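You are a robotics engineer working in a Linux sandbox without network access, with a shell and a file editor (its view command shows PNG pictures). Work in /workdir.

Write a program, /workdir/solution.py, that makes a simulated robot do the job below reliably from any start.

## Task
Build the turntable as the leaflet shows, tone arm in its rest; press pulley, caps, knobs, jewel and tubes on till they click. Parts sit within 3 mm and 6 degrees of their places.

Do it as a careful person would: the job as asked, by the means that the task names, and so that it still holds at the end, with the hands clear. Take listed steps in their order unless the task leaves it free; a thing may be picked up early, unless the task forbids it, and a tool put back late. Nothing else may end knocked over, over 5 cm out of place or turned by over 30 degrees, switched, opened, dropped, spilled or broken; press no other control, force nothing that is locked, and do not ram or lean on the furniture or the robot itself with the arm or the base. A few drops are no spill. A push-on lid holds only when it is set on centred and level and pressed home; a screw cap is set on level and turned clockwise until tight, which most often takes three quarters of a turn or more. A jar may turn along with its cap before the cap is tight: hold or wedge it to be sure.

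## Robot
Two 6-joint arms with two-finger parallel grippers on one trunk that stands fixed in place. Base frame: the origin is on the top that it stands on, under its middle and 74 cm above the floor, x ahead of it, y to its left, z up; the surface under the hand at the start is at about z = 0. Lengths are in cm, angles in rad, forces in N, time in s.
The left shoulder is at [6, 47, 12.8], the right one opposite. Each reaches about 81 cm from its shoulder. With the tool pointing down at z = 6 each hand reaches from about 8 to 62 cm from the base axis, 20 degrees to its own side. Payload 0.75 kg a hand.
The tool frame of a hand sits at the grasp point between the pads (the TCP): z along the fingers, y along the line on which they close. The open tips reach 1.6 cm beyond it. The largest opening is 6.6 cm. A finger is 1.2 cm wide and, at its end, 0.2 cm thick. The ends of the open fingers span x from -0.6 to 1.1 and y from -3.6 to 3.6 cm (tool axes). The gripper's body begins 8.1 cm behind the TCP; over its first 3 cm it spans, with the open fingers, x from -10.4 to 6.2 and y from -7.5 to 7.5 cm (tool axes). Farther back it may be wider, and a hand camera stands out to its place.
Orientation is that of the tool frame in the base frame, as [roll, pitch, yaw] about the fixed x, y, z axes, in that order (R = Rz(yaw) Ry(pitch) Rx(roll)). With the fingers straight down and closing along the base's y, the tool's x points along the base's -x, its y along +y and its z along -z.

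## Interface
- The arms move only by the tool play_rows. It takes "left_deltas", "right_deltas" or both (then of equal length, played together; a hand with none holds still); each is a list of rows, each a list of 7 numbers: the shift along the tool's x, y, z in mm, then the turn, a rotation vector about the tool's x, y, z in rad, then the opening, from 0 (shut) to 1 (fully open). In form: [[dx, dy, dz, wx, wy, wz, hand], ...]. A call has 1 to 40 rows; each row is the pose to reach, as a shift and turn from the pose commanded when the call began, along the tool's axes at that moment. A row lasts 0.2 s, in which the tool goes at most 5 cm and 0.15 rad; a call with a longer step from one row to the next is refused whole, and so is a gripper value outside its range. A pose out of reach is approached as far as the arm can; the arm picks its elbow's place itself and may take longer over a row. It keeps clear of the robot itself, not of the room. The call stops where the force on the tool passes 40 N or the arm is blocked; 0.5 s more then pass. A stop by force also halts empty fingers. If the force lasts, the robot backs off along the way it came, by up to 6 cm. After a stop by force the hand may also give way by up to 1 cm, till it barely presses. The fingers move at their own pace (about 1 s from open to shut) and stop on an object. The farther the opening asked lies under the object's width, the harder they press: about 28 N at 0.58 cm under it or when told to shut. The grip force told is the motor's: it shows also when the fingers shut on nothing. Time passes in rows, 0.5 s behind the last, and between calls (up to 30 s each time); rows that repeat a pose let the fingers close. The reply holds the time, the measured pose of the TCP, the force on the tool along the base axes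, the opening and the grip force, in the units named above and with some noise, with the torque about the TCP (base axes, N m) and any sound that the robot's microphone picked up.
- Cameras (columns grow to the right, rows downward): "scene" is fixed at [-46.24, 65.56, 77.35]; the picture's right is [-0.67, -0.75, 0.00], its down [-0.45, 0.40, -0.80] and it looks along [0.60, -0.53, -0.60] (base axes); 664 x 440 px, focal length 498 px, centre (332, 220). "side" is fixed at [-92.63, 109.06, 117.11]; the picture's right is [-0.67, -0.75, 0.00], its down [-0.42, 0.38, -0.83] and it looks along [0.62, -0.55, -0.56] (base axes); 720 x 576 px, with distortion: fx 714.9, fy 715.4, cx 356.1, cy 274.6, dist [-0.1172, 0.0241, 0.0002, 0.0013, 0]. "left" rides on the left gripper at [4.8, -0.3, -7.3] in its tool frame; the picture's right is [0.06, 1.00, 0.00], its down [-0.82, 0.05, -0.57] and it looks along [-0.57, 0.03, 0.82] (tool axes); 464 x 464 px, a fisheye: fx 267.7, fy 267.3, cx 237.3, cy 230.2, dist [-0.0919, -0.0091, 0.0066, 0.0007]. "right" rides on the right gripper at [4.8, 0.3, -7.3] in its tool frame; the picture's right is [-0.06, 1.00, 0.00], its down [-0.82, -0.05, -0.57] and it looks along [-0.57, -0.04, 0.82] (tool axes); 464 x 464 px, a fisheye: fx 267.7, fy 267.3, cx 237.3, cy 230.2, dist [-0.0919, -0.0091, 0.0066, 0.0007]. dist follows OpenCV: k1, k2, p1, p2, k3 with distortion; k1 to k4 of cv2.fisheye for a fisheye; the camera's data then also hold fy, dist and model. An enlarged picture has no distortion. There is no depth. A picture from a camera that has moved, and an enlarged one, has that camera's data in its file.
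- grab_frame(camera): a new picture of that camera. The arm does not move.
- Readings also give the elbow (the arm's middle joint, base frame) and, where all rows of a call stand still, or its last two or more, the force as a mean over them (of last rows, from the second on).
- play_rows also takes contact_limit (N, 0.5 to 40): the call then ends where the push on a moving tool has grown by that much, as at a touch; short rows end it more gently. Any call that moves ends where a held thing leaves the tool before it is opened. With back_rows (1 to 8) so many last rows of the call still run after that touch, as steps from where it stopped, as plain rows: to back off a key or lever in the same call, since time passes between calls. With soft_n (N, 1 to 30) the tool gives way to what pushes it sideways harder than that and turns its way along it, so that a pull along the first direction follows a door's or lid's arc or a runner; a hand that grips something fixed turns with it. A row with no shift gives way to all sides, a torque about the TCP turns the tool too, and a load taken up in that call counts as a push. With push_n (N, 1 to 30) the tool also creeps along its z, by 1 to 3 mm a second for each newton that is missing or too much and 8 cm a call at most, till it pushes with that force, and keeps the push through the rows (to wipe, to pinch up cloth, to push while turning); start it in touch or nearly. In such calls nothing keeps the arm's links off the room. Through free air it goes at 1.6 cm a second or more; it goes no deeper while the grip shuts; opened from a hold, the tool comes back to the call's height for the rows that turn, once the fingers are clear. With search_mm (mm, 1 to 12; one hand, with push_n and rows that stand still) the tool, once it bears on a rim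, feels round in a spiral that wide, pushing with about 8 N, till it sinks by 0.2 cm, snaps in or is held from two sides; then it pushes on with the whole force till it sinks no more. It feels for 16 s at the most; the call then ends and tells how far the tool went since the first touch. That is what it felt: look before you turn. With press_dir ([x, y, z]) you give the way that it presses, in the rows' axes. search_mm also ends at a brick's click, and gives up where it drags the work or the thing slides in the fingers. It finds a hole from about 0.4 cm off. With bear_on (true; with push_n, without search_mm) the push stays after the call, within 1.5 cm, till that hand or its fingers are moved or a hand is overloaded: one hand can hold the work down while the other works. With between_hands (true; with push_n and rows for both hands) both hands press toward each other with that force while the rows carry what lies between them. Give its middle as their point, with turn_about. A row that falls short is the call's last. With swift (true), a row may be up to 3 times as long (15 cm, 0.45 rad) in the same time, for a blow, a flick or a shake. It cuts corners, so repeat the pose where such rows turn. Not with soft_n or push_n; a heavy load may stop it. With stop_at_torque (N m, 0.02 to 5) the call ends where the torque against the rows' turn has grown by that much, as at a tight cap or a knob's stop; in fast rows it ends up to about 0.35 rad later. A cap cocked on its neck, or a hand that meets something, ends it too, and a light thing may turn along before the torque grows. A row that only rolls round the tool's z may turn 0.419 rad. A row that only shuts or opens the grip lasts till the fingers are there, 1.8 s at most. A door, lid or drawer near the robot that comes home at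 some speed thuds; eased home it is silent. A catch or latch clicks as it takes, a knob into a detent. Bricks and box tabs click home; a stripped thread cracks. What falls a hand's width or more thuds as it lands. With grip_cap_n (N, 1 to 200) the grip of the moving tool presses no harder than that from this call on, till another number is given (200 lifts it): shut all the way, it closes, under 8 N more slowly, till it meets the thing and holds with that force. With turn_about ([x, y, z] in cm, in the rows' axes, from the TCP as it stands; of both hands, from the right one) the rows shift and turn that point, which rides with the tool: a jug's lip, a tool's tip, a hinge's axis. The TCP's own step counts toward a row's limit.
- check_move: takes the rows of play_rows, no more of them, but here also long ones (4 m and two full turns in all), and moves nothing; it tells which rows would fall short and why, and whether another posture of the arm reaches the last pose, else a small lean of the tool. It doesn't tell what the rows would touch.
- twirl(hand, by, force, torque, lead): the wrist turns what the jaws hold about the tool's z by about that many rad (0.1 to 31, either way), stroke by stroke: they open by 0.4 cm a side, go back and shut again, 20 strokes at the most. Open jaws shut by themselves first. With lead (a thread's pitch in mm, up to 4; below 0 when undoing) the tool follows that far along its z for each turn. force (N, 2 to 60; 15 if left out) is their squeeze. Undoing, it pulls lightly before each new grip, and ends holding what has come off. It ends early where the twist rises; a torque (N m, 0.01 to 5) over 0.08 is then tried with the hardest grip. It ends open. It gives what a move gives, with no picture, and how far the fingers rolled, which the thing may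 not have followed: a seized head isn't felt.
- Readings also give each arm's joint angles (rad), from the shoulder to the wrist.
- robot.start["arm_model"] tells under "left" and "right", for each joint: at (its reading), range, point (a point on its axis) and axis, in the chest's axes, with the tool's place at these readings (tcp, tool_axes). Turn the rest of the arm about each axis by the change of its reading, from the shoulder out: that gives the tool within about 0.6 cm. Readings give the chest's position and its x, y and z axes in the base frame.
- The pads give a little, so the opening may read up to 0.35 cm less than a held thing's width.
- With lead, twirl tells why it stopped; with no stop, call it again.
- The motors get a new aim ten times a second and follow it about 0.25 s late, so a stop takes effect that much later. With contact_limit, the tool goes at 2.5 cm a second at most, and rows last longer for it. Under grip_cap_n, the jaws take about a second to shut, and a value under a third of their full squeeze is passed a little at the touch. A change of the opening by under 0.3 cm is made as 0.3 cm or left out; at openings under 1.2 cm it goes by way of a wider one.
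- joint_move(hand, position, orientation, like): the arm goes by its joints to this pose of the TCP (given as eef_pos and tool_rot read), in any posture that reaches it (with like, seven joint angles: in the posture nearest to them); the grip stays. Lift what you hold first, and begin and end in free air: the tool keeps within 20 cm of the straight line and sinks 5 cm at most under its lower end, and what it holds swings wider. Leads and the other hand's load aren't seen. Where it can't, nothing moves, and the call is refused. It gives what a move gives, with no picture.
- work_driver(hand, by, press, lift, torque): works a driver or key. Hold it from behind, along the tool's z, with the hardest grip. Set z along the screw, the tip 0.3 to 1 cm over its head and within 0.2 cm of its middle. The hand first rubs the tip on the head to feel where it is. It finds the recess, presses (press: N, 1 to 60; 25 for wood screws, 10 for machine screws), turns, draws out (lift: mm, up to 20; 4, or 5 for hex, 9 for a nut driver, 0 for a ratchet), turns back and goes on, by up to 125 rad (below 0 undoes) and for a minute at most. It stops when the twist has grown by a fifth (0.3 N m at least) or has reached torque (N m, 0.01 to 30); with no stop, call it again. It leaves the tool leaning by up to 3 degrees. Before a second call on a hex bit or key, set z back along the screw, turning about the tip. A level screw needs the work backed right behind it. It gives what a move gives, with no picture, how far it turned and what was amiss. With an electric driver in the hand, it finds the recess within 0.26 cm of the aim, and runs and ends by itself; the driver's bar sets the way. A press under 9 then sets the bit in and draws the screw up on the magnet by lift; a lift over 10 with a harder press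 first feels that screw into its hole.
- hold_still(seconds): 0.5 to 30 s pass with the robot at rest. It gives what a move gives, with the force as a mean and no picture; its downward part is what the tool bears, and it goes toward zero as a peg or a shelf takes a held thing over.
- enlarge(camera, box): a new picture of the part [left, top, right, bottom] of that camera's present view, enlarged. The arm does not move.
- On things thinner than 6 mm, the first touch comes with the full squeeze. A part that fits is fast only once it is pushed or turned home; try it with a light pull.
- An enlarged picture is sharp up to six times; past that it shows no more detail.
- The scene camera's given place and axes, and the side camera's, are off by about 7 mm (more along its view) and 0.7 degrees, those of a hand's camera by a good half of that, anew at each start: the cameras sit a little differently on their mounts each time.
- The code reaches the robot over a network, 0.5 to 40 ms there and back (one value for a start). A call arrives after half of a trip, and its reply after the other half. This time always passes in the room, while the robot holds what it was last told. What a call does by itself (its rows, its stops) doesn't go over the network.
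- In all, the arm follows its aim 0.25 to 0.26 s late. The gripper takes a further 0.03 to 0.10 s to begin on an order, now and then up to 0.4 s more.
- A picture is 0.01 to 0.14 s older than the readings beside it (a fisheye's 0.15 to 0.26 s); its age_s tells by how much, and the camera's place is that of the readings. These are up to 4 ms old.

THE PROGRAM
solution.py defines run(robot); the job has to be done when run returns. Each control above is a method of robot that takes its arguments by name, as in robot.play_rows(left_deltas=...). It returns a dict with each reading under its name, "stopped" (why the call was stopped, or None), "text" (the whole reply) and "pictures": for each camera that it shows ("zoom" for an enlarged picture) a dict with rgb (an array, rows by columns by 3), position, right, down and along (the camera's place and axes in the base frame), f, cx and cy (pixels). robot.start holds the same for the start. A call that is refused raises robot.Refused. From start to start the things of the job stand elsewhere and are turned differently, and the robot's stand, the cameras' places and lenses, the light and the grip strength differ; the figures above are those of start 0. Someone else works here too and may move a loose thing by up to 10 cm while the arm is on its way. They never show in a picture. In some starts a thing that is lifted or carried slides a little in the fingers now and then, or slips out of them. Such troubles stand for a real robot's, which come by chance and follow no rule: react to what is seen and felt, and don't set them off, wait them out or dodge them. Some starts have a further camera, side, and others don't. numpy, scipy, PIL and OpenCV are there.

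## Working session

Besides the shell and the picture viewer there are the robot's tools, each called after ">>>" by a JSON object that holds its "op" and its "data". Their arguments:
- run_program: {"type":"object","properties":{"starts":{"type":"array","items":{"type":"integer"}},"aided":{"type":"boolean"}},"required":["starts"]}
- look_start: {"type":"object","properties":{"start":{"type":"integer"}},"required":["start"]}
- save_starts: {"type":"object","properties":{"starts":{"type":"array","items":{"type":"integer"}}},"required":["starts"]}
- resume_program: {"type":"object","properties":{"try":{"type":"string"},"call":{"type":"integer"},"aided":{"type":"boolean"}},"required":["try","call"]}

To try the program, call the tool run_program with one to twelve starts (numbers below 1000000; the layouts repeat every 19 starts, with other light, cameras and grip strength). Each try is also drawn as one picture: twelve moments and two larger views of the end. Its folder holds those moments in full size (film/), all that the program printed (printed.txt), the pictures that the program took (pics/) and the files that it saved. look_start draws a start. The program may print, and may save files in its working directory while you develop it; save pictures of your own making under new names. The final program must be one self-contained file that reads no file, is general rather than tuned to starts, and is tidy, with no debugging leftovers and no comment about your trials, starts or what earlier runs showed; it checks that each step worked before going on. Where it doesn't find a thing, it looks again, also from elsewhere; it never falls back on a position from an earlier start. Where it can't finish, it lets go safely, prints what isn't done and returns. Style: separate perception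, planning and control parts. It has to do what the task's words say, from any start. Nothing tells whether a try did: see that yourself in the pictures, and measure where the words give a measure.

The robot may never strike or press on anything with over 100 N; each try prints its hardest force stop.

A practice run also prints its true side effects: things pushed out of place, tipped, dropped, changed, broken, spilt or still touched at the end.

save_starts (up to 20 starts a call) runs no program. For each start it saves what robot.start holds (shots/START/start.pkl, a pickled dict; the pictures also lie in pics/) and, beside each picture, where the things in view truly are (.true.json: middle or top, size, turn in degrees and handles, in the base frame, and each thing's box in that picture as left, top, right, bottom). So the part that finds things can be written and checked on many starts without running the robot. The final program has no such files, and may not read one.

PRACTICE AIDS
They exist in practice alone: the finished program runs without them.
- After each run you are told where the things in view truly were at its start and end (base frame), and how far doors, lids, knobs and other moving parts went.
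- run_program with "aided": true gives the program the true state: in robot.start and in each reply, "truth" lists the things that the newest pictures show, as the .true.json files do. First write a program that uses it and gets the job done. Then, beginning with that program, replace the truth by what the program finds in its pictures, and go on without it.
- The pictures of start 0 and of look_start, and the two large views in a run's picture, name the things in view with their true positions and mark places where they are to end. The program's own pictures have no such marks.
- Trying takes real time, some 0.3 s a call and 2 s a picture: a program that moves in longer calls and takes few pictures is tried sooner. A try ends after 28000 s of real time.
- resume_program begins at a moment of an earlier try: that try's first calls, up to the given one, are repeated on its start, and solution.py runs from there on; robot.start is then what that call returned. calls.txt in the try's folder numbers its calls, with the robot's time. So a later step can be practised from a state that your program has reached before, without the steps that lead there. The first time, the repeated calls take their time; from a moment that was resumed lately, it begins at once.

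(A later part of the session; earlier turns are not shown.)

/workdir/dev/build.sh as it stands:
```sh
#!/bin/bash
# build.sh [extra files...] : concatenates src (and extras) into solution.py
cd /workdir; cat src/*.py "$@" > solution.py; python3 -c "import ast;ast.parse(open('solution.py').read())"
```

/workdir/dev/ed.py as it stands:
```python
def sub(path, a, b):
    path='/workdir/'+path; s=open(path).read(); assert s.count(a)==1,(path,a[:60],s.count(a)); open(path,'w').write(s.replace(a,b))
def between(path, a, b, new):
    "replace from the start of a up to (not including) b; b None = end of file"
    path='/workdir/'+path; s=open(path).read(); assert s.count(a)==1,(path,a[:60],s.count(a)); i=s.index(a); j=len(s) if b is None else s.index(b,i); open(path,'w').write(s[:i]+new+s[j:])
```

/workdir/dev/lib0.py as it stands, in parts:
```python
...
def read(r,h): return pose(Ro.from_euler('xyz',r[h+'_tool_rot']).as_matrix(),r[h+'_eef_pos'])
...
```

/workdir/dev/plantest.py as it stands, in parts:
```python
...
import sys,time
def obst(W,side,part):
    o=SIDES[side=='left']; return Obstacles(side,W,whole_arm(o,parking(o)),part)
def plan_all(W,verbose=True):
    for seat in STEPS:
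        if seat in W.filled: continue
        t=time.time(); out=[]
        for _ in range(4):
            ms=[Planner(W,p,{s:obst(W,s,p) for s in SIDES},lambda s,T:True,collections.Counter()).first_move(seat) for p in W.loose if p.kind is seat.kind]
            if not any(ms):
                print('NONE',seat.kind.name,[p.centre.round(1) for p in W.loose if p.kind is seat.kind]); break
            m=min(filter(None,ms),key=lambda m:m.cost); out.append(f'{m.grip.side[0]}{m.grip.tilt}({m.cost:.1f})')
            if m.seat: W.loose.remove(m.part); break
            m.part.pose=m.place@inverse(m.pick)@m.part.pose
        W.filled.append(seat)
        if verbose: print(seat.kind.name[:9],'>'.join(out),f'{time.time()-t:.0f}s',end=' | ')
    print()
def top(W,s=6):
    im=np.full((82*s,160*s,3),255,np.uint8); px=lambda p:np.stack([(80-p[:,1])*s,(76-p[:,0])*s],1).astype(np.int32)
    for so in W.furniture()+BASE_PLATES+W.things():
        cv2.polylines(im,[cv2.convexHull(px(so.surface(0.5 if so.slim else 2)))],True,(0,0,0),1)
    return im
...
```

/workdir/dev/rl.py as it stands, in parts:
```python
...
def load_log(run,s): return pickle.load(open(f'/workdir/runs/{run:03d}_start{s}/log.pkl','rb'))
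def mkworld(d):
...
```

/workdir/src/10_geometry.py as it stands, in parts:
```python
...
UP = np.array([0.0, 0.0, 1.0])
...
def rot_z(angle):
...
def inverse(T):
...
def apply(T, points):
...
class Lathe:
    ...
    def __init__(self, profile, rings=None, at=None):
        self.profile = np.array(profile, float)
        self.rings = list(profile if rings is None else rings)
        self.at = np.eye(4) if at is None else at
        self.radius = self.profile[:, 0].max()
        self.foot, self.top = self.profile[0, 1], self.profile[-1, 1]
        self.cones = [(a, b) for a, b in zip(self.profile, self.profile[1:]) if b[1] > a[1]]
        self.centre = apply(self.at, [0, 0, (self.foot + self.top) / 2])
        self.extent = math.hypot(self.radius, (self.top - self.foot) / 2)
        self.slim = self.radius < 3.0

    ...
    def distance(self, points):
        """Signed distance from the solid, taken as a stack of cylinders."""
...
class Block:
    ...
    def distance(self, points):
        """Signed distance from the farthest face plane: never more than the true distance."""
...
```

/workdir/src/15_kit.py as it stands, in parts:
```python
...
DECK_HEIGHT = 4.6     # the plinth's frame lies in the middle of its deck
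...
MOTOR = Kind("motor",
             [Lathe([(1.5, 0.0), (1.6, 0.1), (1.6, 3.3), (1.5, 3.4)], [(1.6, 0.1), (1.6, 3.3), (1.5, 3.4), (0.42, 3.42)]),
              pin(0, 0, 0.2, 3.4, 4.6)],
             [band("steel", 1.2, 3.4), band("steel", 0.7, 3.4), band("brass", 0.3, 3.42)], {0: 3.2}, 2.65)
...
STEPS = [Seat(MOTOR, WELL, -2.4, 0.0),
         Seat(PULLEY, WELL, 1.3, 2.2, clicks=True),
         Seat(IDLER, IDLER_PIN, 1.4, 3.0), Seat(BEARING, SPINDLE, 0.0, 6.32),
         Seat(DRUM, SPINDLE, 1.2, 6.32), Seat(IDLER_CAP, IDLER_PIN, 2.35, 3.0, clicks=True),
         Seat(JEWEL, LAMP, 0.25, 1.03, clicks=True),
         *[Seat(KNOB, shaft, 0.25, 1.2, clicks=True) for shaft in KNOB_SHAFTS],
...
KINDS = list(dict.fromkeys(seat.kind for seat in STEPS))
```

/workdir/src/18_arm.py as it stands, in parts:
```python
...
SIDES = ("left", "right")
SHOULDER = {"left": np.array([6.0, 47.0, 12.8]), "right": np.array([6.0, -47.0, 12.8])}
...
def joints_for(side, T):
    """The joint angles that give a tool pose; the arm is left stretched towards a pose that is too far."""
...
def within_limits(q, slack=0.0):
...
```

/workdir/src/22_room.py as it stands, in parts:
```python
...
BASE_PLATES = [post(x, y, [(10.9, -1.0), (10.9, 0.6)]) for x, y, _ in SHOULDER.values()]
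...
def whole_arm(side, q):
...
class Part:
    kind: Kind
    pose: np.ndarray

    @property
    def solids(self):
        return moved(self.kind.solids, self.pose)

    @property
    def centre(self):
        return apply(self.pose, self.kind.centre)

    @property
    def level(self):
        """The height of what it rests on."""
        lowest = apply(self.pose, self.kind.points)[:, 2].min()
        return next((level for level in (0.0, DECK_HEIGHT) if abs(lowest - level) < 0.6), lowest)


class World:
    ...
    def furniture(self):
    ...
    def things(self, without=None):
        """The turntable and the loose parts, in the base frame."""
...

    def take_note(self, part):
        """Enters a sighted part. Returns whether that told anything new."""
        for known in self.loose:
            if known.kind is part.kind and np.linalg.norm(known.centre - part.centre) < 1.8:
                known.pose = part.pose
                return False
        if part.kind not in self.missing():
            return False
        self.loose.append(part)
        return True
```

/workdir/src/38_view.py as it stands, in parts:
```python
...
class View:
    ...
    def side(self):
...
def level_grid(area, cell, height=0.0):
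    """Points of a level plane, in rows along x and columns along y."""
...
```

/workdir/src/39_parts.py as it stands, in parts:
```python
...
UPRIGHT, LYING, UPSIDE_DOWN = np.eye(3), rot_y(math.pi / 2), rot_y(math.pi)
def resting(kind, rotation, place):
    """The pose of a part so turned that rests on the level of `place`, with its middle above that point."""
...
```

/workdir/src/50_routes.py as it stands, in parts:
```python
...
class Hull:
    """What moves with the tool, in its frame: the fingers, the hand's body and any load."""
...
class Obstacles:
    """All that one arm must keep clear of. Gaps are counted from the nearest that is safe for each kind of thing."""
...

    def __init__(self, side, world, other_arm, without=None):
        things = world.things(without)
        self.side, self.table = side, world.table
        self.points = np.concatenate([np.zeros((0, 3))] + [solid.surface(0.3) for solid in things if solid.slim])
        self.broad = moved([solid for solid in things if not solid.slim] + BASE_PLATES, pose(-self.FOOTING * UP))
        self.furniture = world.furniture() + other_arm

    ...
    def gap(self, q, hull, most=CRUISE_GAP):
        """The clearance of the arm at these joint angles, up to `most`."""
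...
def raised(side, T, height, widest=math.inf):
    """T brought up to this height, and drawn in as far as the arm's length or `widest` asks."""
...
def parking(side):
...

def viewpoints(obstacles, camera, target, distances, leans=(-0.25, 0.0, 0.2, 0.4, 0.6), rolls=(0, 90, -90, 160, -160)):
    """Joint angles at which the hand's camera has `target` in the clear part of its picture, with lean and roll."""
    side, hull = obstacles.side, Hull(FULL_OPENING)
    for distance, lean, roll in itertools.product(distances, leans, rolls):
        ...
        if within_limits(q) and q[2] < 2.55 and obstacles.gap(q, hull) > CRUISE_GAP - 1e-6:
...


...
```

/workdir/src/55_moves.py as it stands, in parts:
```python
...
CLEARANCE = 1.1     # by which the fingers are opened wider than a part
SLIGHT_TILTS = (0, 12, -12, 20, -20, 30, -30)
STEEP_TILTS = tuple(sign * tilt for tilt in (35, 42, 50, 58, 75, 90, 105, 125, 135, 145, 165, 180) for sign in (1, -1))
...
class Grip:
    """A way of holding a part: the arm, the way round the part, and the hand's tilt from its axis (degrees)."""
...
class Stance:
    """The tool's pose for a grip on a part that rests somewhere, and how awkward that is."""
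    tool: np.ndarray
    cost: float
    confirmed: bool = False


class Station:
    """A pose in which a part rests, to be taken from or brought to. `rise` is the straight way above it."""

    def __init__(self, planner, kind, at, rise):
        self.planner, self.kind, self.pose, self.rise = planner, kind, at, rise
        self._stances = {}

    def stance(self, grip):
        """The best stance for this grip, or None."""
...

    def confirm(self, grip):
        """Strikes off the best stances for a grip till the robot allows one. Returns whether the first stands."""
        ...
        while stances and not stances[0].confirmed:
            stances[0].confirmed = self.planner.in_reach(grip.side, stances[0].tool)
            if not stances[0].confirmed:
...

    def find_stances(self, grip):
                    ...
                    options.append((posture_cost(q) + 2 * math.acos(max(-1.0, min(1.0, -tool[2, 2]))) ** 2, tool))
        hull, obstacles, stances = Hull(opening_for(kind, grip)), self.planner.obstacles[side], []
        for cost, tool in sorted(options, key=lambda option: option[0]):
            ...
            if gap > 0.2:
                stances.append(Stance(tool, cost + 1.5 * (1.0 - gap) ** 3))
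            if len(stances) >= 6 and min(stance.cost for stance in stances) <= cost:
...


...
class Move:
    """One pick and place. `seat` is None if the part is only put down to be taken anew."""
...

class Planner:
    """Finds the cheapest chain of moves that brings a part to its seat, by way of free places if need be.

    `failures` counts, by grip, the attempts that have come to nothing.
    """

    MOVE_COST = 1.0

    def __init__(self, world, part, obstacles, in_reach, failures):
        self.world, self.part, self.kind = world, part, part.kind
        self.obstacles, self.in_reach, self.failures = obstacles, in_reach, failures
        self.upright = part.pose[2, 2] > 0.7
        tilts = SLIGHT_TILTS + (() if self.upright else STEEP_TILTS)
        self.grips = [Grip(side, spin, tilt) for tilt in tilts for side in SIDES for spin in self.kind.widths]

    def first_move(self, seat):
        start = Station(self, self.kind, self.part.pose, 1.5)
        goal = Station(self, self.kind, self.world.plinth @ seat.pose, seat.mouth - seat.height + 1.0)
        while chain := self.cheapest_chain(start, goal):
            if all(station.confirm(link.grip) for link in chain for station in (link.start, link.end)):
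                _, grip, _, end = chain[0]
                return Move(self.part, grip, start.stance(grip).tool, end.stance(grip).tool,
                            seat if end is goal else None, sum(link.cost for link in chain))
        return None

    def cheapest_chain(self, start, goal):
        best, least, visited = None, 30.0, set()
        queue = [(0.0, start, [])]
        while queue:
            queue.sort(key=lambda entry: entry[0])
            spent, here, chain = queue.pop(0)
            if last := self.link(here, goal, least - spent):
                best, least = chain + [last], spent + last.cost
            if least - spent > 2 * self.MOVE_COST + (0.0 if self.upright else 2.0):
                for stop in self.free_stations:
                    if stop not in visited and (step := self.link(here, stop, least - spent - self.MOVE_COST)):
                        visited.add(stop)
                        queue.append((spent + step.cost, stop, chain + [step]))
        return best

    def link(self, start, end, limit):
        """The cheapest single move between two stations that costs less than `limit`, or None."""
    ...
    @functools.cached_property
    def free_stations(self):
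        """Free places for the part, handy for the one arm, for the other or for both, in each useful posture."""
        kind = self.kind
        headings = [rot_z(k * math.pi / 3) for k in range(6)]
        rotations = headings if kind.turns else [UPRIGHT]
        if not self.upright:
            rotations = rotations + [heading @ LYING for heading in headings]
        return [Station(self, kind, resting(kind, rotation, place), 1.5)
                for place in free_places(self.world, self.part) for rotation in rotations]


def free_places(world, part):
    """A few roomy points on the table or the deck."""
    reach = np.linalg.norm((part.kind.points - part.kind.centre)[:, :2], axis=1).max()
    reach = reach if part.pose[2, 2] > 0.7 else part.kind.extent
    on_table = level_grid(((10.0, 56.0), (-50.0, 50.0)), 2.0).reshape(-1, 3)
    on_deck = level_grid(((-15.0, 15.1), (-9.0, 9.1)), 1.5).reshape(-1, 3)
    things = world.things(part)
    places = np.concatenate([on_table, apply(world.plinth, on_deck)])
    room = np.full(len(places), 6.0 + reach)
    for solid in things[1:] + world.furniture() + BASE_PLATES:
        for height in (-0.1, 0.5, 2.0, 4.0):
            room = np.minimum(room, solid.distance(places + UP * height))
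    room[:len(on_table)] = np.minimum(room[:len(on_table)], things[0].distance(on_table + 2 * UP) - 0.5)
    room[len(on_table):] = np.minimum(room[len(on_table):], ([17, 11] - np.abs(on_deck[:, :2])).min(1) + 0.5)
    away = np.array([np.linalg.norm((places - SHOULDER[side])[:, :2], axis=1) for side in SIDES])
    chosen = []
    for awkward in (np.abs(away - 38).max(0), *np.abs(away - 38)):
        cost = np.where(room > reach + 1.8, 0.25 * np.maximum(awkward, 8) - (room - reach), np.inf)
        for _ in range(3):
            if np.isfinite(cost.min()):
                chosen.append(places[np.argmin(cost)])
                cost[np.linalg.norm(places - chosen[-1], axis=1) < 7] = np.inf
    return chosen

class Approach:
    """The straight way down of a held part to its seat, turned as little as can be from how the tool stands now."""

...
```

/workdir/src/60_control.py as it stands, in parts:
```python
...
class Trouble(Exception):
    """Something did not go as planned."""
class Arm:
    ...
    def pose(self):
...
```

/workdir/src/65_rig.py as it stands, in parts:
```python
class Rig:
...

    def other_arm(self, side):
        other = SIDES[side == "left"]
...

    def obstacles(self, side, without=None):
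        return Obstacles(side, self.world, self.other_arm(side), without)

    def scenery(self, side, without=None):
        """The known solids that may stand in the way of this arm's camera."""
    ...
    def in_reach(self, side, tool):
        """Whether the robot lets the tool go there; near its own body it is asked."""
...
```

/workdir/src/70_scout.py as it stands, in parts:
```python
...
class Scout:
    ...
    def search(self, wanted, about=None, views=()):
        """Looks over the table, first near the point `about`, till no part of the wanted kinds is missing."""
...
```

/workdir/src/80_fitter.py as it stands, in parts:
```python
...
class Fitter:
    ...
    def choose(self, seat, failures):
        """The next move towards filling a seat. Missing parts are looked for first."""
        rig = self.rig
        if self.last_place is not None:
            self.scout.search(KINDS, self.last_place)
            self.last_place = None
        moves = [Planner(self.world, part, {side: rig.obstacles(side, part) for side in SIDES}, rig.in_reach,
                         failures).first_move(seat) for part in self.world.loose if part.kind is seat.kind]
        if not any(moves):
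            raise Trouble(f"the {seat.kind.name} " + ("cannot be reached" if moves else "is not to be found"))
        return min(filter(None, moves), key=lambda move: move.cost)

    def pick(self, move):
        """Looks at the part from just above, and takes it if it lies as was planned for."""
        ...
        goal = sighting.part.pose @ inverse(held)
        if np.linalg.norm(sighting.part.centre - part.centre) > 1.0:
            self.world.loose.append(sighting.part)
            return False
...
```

```bash
cd /workdir && python3 - <<'E'
exec(open('/workdir/dev/ed.py').read())
between('src/55_moves.py','class Station:','    def stance(self','''class Station:
    """A pose in which a part rests, to be taken from or brought to. `rise` is the straight way above it."""

    def __init__(self, part, rise, obstacles):
        self.kind, self.pose, self.rise, self.obstacles = part.kind, part.pose, rise, obstacles
        self._stances = {}

''')
sub('src/55_moves.py','def confirm(self, grip):','def confirm(self, grip, in_reach):')
sub('src/55_moves.py','self.planner.in_reach(grip.side','in_reach(grip.side')
sub('src/55_moves.py','self.planner.obstacles[side]','self.obstacles[side]')
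between('src/55_moves.py','class Planner:','    def cheapest_chain','''class Planner:
    """Finds the cheapest chain of moves that brings a part to its seat, by way of free places if need be.

    `in_reach` tells whether the robot allows a tool pose; `failures` counts the vain attempts with each grip.
    """

    MOVE_COST = 1.0

    def __init__(self, world, part, in_reach, failures):
        self.world, self.part, self.kind = world, part, part.kind
        self.in_reach, self.failures = in_reach, failures
        self.obstacles = {side: Obstacles(side, world, part) for side in SIDES}
        self.start = Station(part, 1.5, self.obstacles)
        self.levels = (0.0, DECK_HEIGHT)
        self.upright = part.pose[2, 2] > 0.7
        tilts = SLIGHT_TILTS + (() if self.upright else STEEP_TILTS)
        self.grips = [Grip(side, spin, tilt) for tilt in tilts for side in SIDES for spin in self.kind.widths]

    def can_take(self):
        """Whether the part can be taken with some room to spare."""
        return any(self.start.stance(grip) and self.start.confirm(grip, self.in_reach)
                   and self.start.stance(grip).gap > 0.5 for grip in self.grips)

    def move_aside(self, now, seat):
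        """A move that can be made in the world `now`, and leaves the part where it can be taken in this one."""
        self.start = Station(self.part, 1.5, {side: Obstacles(side, now, self.part) for side in SIDES})
        self.levels = (0.0,)
        return self.first_move(seat, direct=False)

    def first_move(self, seat, direct=True):
        goal = Station(Part(self.kind, self.world.plinth @ seat.pose), seat.mouth - seat.height + 1.0, self.obstacles)
        while chain := self.cheapest_chain(self.start, goal, direct):
            if all(station.confirm(link.grip, self.in_reach) for link in chain for station in (link.start, link.end)):
                _, grip, start, end = chain[0]
                return Move(self.part, grip, start.stance(grip).tool, end.stance(grip).tool,
                            seat if end is goal else None, sum(link.cost for link in chain))
        return None

''')
sub('src/55_moves.py','def cheapest_chain(self, start, goal):','def cheapest_chain(self, start, goal, direct):')
sub('src/55_moves.py','            if last := self.link(here, goal, least - spent):','            if (direct or chain) and (last := self.link(here, goal, least - spent)):')
sub('src/55_moves.py','''    cost: float
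    confirmed''','''    gap: float
    cost: float
    confirmed''')
sub('src/55_moves.py','Stance(tool, cost + 1.5','Stance(tool, gap, cost + 1.5')
between('src/55_moves.py','    def free_stations(self):','class Approach:','''    def free_stations(self):
        """Free places for the part, in each useful posture."""
        headings = [rot_z(k * math.pi / 3) for k in range(6)]
        rotations = headings if self.kind.turns else [UPRIGHT]
        if not self.upright:
            rotations = rotations + [heading @ LYING for heading in headings]
        return [Station(Part(self.kind, at), 1.5, self.obstacles)
                for at in free_poses(self.world, self.part, rotations, self.levels)]


def free_poses(world, part, rotations, levels):
    """For each rotation a few roomy poses of the part: handy for the one arm, for the other, or for both."""
    body, *solids = world.things(part) + world.furniture() + BASE_PLATES
    grids = np.array([level_grid(((4.0, 60.0), (-56.0, 56.0)), 1.0, level) for level in levels])
    beyond_deck = (np.abs(apply(inverse(world.plinth), grids)[..., :2]) - [17.0, 11.0]).max(-1)
    room = np.where(grids[..., 2] > 1.0, 0.5 - beyond_deck, beyond_deck - 0.5)
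    for solid, height in itertools.product(solids, (-0.1, 0.5, 2.0, 4.0)):
        room = np.minimum(room, solid.distance(grids + UP * height))
    away = np.array([np.linalg.norm((grids - SHOULDER[side])[..., :2], axis=-1) for side in SIDES])
    for rotation in rotations:
        footprint = np.zeros((25, 25), np.uint8)
        footprint[tuple(np.round((part.kind.points - part.kind.centre) @ rotation[:2].T).astype(int).T + 12)] = 1
        spare = np.array([cv2.erode(layer, footprint, borderValue=0.0) for layer in room])
        for awkward in (np.abs(away - 38).max(0), *np.abs(away - 38)):
            cost = np.where(spare > 1.8, 0.25 * np.maximum(awkward, 8) - np.minimum(spare, 6.0), np.inf)
            for _ in range(3):
                if np.isfinite(cost.min()):
                    place = grids[np.unravel_index(np.argmin(cost), cost.shape)]
                    cost[np.linalg.norm(grids - place, axis=-1) < 7] = np.inf
                    yield resting(part.kind, rotation, place)


''')
sub('src/55_moves.py','body, *solids = world.things(part) + world.furniture() + BASE_PLATES','solids = world.things(part)[1:] + world.furniture() + BASE_PLATES')
# the parked other arm belongs to the obstacles
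sub('src/50_routes.py','def __init__(self, side, world, other_arm, without=None):','def __init__(self, side, world, without=None):')
sub('src/50_routes.py','world.furniture() + other_arm','world.furniture() + other_arm(side)')
sub('src/50_routes.py','def viewpoints(','''def other_arm(side):
    """The solids of the other arm, which is parked while this one works."""
    other = SIDES[side == "left"]
    return whole_arm(other, parking(other))


def viewpoints(''')
between('src/65_rig.py','    def other_arm(','    def scenery','''    def obstacles(self, side, without=None):
        return Obstacles(side, self.world, without)

''')
sub('src/65_rig.py','self.other_arm(side)','other_arm(side)')
sub('src/22_room.py','''    def take_note(''','''    def when_due(self, kind, tidied):
        """This world as it will be when the last part of a kind is due, and that part's seat.
        Unless `tidied`, the parts that are fitted by then also still lie about."""
        later = copy.copy(self)
        seat = [seat for seat in STEPS if seat.kind is kind][-1]
        later.filled = STEPS[:STEPS.index(seat)]
        later.loose = [part for part in self.loose if not tidied or KINDS.index(part.kind) >= KINDS.index(kind)]
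        return later, seat

    def take_note(''')
sub('src/22_room.py','''    pose: np.ndarray

    @property
    def solids''','''    pose: np.ndarray
    stays_in_reach: bool = False

    @property
    def solids''')
sub('src/55_moves.py','class Approach:','''def next_move(world, seat, in_reach, failures):
    """The next move towards filling a seat, or None. Parts that would be hemmed in later are moved aside first."""
    for part in world.loose:
        if not part.stays_in_reach:
            part.stays_in_reach = Planner(world.when_due(part.kind, True)[0], part, in_reach, failures).can_take()
        if not part.stays_in_reach and (part.kind is not seat.kind):
            later, its_seat = world.when_due(part.kind, False)
            if move := Planner(later, part, in_reach, failures).move_aside(world, its_seat):
                return move
    parts = [part for part in world.loose if part.kind is seat.kind]
    moves = [Planner(world, part, in_reach, failures).first_move(seat) for part in parts]
    return min(filter(None, moves), key=lambda move: (move.part.stays_in_reach, move.cost), default=None)


class Approach:''')
between('src/80_fitter.py','        rig = self.rig\n        if self.last_place','    def pick(','''        if self.last_place is not None:
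            self.scout.search(KINDS, self.last_place)
            self.last_place = None
        move = next_move(self.world, seat, self.rig.in_reach, failures)
        if move is None:
            missing = seat.kind in self.world.missing()
            raise Trouble(f"the {seat.kind.name} " + ("is not to be found" if missing else "cannot be reached"))
        return move

''')
sub('src/80_fitter.py','''        if np.linalg.norm(sighting.part.centre - part.centre) > 1.0:
''','''        gap = self.rig.obstacles(side).gap(joints_for(side, goal), Hull(arm.opening))
        if np.linalg.norm(sighting.part.centre - part.centre) > 1.0 or gap < 0.1:
''')
between('dev/plantest.py','def obst(','def top(','''def plan_all(W,verbose=True):
    for seat in STEPS:
        if seat in W.filled: continue
        t=time.time(); out=[]
        for _ in range(8):
            m=next_move(W,seat,lambda s,T:True,collections.Counter())
            if not m: print('NONE',seat.kind.name,[p.centre.round(1) for p in W.loose if p.kind is seat.kind]); break
            out.append(('' if m.part.kind is seat.kind else '['+m.part.kind.name+']')+f'{m.grip.side[0]}{m.grip.tilt}({m.cost:.1f})')
            W.loose.remove(m.part)
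            if m.seat: break
            W.loose.append(Part(m.part.kind,m.place@inverse(m.pick)@m.part.pose)); out[-1]+=str(W.loose[-1].centre.round())
        W.filled.append(seat)
        if verbose: print(seat.kind.name[:9],'>'.join(out),f'{time.time()-t:.0f}s',end=' | ')
    print()
''')
E
(python3 dev/plantest.py 11 2 4 > /tmp/p2 2>&1 & python3 dev/plantest.py 11 6 5 > /tmp/p6 2>&1; wait); cat /tmp/p2 /tmp/p6
```

```text
2 [31.566 -3.744] -90.92971781151142
motor [tube]l-75(5.1)[ 6. 13.  1.]>[idler wheel]l0(2.6)[41. 47.  0.]>[tone arm]r0(2.4)[ 25. -30.   2.]>l0(1.7) 17s | motor pul r12(1.8) 1s | idler whe l0(1.2) 1s | thrust be l0(1.1) 0s | drive dru l0(1.0) 0s | idler cap r12(1.8) 1s | lamp jewe r0(1.4) 2s | knob r12(1.2) 2s | knob r0(1.0) 0s | knob r0(1.0) 0s | capacitor r0(1.0) 0s | tube l50(3.5) 7s | tube r-42(3.6) 7s | tube r90(4.6)[ 45. -55.   1.]>r50(3.6) 7s | platter l0(1.0) 0s | spindle c r0(1.4) 1s | arm rest r0(1.0) 0s | arm pilla r0(1.0) 0s | tone arm r0(1.1) 0s | counterwe r0(1.0) 0s | 
4 [32.384 10.179] -91.4077740195528
motor l0(1.7) 3s | motor pul r0(2.3)[ 8. -9.  1.]>l0(1.1) 4s | idler whe l0(1.2) 1s | thrust be l0(1.2) 0s | drive dru l0(1.0) 0s | idler cap l30(2.7) 8s | lamp jewe r0(1.6) 1s | knob l12(1.4) 9s | knob r0(1.0) 0s | knob r0(1.1) 0s | capacitor r-12(2.2)[11.  5.  2.]>l0(1.0) 3s | tube r50(3.6) 1s | tube r50(3.6) 1s | tube r-58(3.8) 0s | platter l0(1.0) 0s | spindle c l-12(1.9) 2s | arm rest r0(1.0) 0s | arm pilla r12(1.2) 0s | tone arm r-20(1.7) 0s | counterwe l0(1.1) 0s | 
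6 [27.861  1.66 ] -89.87197253547824
motor [tone arm]r0(2.1)[  9. -17.   2.]>l0(1.7) 5s | motor pul r0(2.2)[26.  2.  5.]>l0(1.1) 4s | idler whe l0(1.2) 1s | thrust be l0(1.1) 0s | drive dru l0(1.1) 0s | idler cap r20(2.2) 3s | lamp jewe r0(1.4) 1s | knob r20(1.6) 2s | knob r0(1.0) 0s | knob r0(1.0) 0s | capacitor r0(1.0) 0s | tube r50(3.6) 8s | tube r-58(3.9) 9s | tube r-90(4.6)[27.  1.  6.]>l42(3.5) 10s | platter l0(1.0) 0s | spindle c r12(1.5) 1s | arm rest r0(1.0) 0s | arm pilla r0(1.0) 0s | tone arm r0(1.1) 0s | counterwe r0(1.1) 0s | 
5 [31.503 -4.951] -161.46270941701047
NONE motor [array([ 8.7, 34.7,  2.3])]
motor  9s | motor pul r-12(1.6) 1s | idler whe l0(2.5)[10.  9.  0.]>r0(1.2) 8s | thrust be l12(1.5) 1s | drive dru l12(1.2) 0s | idler cap r0(1.7) 1s | lamp jewe r0(1.4) 1s | knob r0(2.0)[11.  8.  1.]>l0(1.0) 13s | knob r0(1.0) 0s | knob r0(1.0) 0s | capacitor r0(1.0) 0s | tube r-42(3.6) 1s | NONE tube []
tube  0s | NONE tube []
tube  0s | platter l12(1.2) 0s | spindle c r0(1.1) 0s | arm rest r0(1.0) 0s | arm pilla r0(1.0) 0s | tone arm r0(1.2) 0s | counterwe r0(1.1) 0s | 
```

```bash
cd /workdir && python3 - <<'E'
exec(open('/workdir/dev/ed.py').read())
between('src/55_moves.py','    def can_take(self):','    def move_aside','''    def room_to_take(self):
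        """The best clearance with which the part can be taken, up to what is ample."""
        room = 0.0
        for grip in self.grips:
            if room < AMPLE and self.start.stance(grip) and self.start.confirm(grip, self.in_reach):
                room = max(room, min(self.start.stance(grip).gap, AMPLE))
        return room

''')
sub('src/55_moves.py','SLIGHT_TILTS = (','AMPLE = 0.5         # clearance about the hand that leaves no worry\nSLIGHT_TILTS = (')
between('src/55_moves.py','    for part in world.loose:\n        if not part.stays','    parts = [part for','''    for part in world.loose:
        if not part.stays_in_reach:
            room = Planner(world.when_due(part.kind, True)[0], part, in_reach, failures).room_to_take()
            part.stays_in_reach = room >= AMPLE or (room > 0 and room + 0.2 > Planner(
                world, part, in_reach, failures).room_to_take())
        if not part.stays_in_reach and part.kind is not seat.kind:
            later, its_seat = world.when_due(part.kind, False)
            if move := Planner(later, part, in_reach, failures).move_aside(world, its_seat):
                return move
''')
E
cat > /tmp/d.py <<'E'
import sys; sys.argv=sys.argv[:1]
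exec(open('/workdir/dev/plantest.py').read())
L=load_log(11,5); print(len(L),[ (l['what'],len(l['world']['loose'])) for l in L[-4:]])
W=mkworld(L[-1]['world'])
part=[p for p in W.loose if p.kind is MOTOR][0]
side='left'; O=Obstacles(side,W,part)
for tilt in (0,12,-12,20,-20,30,-30):
    g=Grip(side,0,tilt); held=g.tool(MOTOR); out=[]
    for turn in np.arange(24)*math.pi/12:
        tool=part.pose@pose(rotation=rot_z(turn))@held
        q=joints_for(side,tool)
        if within_limits(q,0.15): out.append((round(O.gap(q,Hull(4.3)),2),q.round(2).tolist(),[round(O.gap(joints_for(side,raised(side,tool,tool[2,3]+h)),Hull(4.3)),1) for h in (1.5,3.5,6,9)]))
    print(tilt,*sorted(out)[-2:])
E
python3 /tmp/d.py; tail -c 600 runs/011_start5/printed.txt; grep -n "r=13\|tilt" exp/e5.py exp/e6.py | head -5 | cut -c1-200
```

```text
73 [('rec', 18), ('rec', 18), ('survey', 18), ('end', 18)]
0 (np.float64(0.32), [-1.34, -0.6, 2.76, 0.0, 0.98, -0.56], [np.float64(0.8), np.float64(0.4), np.float64(-0.6), np.float64(-1.3)]) (np.float64(0.5), [-1.37, -0.6, 2.76, 0.0, 0.98, 0.46], [np.float64(0.5), np.float64(0.3), np.float64(-0.7), np.float64(-1.4)])
12 (np.float64(-0.26), [-1.53, -0.44, 2.69, 0.13, 1.08, -2.65], [np.float64(0.5), np.float64(1.2), np.float64(1.7), np.float64(1.2)]) (np.float64(0.55), [-1.16, -0.45, 2.69, -0.14, 1.08, 2.58], [np.float64(0.6), np.float64(0.6), np.float64(1.4), 2.0])
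-12 (np.float64(1.95), [-1.41, -0.38, 2.65, 0.04, 1.09, 0.13], [np.float64(1.9), np.float64(2.0), 2.0, 2.0]) (2.0, [-1.34, -0.38, 2.65, -0.01, 1.09, -0.03], [2.0, 2.0, 2.0, 2.0])
20 (np.float64(0.63), [-1.7, -0.36, 2.66, 0.23, 1.14, -2.61], [np.float64(0.6), np.float64(0.7), np.float64(1.7), 2.0]) (np.float64(0.99), [-1.07, -0.33, 2.64, -0.19, 1.15, 2.7], [np.float64(1.5), np.float64(1.9), 2.0, 2.0])
-20 (2.0, [-1.24, -0.26, 2.58, -0.07, 1.16, -0.15], [2.0, 2.0, 2.0, 2.0]) (2.0, [-1.14, -0.27, 2.6, -0.13, 1.15, -0.29], [2.0, 2.0, 2.0, 2.0])
30 (2.0, [-1.69, -0.16, 2.55, 0.21, 1.25, -2.85], [2.0, 2.0, 2.0, 2.0]) (2.0, [-1.22, -0.13, 2.51, -0.09, 1.28, 3.02], [2.0, 2.0, 2.0, 2.0])
-30 (2.0, [-1.09, -0.12, 2.52, -0.16, 1.25, -0.22], [2.0, 2.0, 2.0, 2.0]) (2.0, [-0.97, -0.15, 2.55, -0.23, 1.23, -0.32], [2.0, 2.0, 2.0, 2.0])
enough
cal 11 67 s; survey [13] 48 185 s; missing ['tube', 'tube']
exp/e5.py:10:        for tilt in (-0.6,-0.4,-0.2,0,0.2,0.4):
exp/e5.py:12:                T=hand_down(SHOULDER['right']*[1,1,0]+rot_z(1.0)@[r,0,2.0],1.0,tilt); T=T@pose(rotation=rot_z(np.radians(roll))); q=joints_for('right',T)
exp/e5.py:13:                t=robot.check_move(right_deltas=a.rows_to([q]))['text']; chk.append((r,tilt,roll,q,t))
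exp/e6.py:11:        for p,hd,tilt in (((22,30,30),-55,-0.15),((36,18,30),-125,-0.45),((32,-6,28),95,-0.45),((36,22,32),110,-0.6),((38,50,30),175,-0.7),((28,45,32),0,-0.1),((26,28,32),0,-0.15),((38,52
exp/e6.py:12:            T=hand_down(np.array(p)*[1,s,1],np.radians(hd*s),tilt); q=joints_for(h,T)
```

```bash
cd /workdir && python3 - <<'E'
exec(open('/workdir/dev/ed.py').read())
sub('src/10_geometry.py','self.slim = self.radius < 3.0','self.slim = self.radius < 3.0 and self.top - self.foot > 0.15')
E
(python3 dev/plantest.py 11 2 > /tmp/p2 2>&1 & python3 dev/plantest.py 11 5 > /tmp/p6 2>&1; wait); cut -c1-200 /tmp/p2 /tmp/p6;  dev/build.sh dev/hooks.py
```

```text
2 [31.566 -3.744] -90.92971781151142
motor [tube]l-75(5.1)[ 6. 13.  1.]>l0(1.2) 10s | motor pul r12(1.8) 1s | idler whe l0(1.3) 1s | thrust be l0(1.1) 0s | drive dru l0(1.0) 0s | idler cap r12(1.8) 1s | lamp jewe r0(1.4) 2s | knob r12(1.
5 [31.503 -4.951] -161.46270941701047
motor l-12(1.6) 3s | motor pul r-12(1.6) 1s | idler whe l0(2.5)[10.  9.  0.]>r0(1.2) 7s | thrust be l12(1.5) 1s | drive dru l12(1.2) 0s | idler cap r0(1.7) 1s | lamp jewe r0(1.4) 1s | knob r0(2.0)[11.
tube  0s | NONE tube []
tube  0s | platter l12(1.2) 0s | spindle c r0(1.1) 0s | arm rest r0(1.0) 0s | arm pilla r0(1.0) 0s | tone arm r0(1.2) 0s | counterwe r0(1.1) 0s | 
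```

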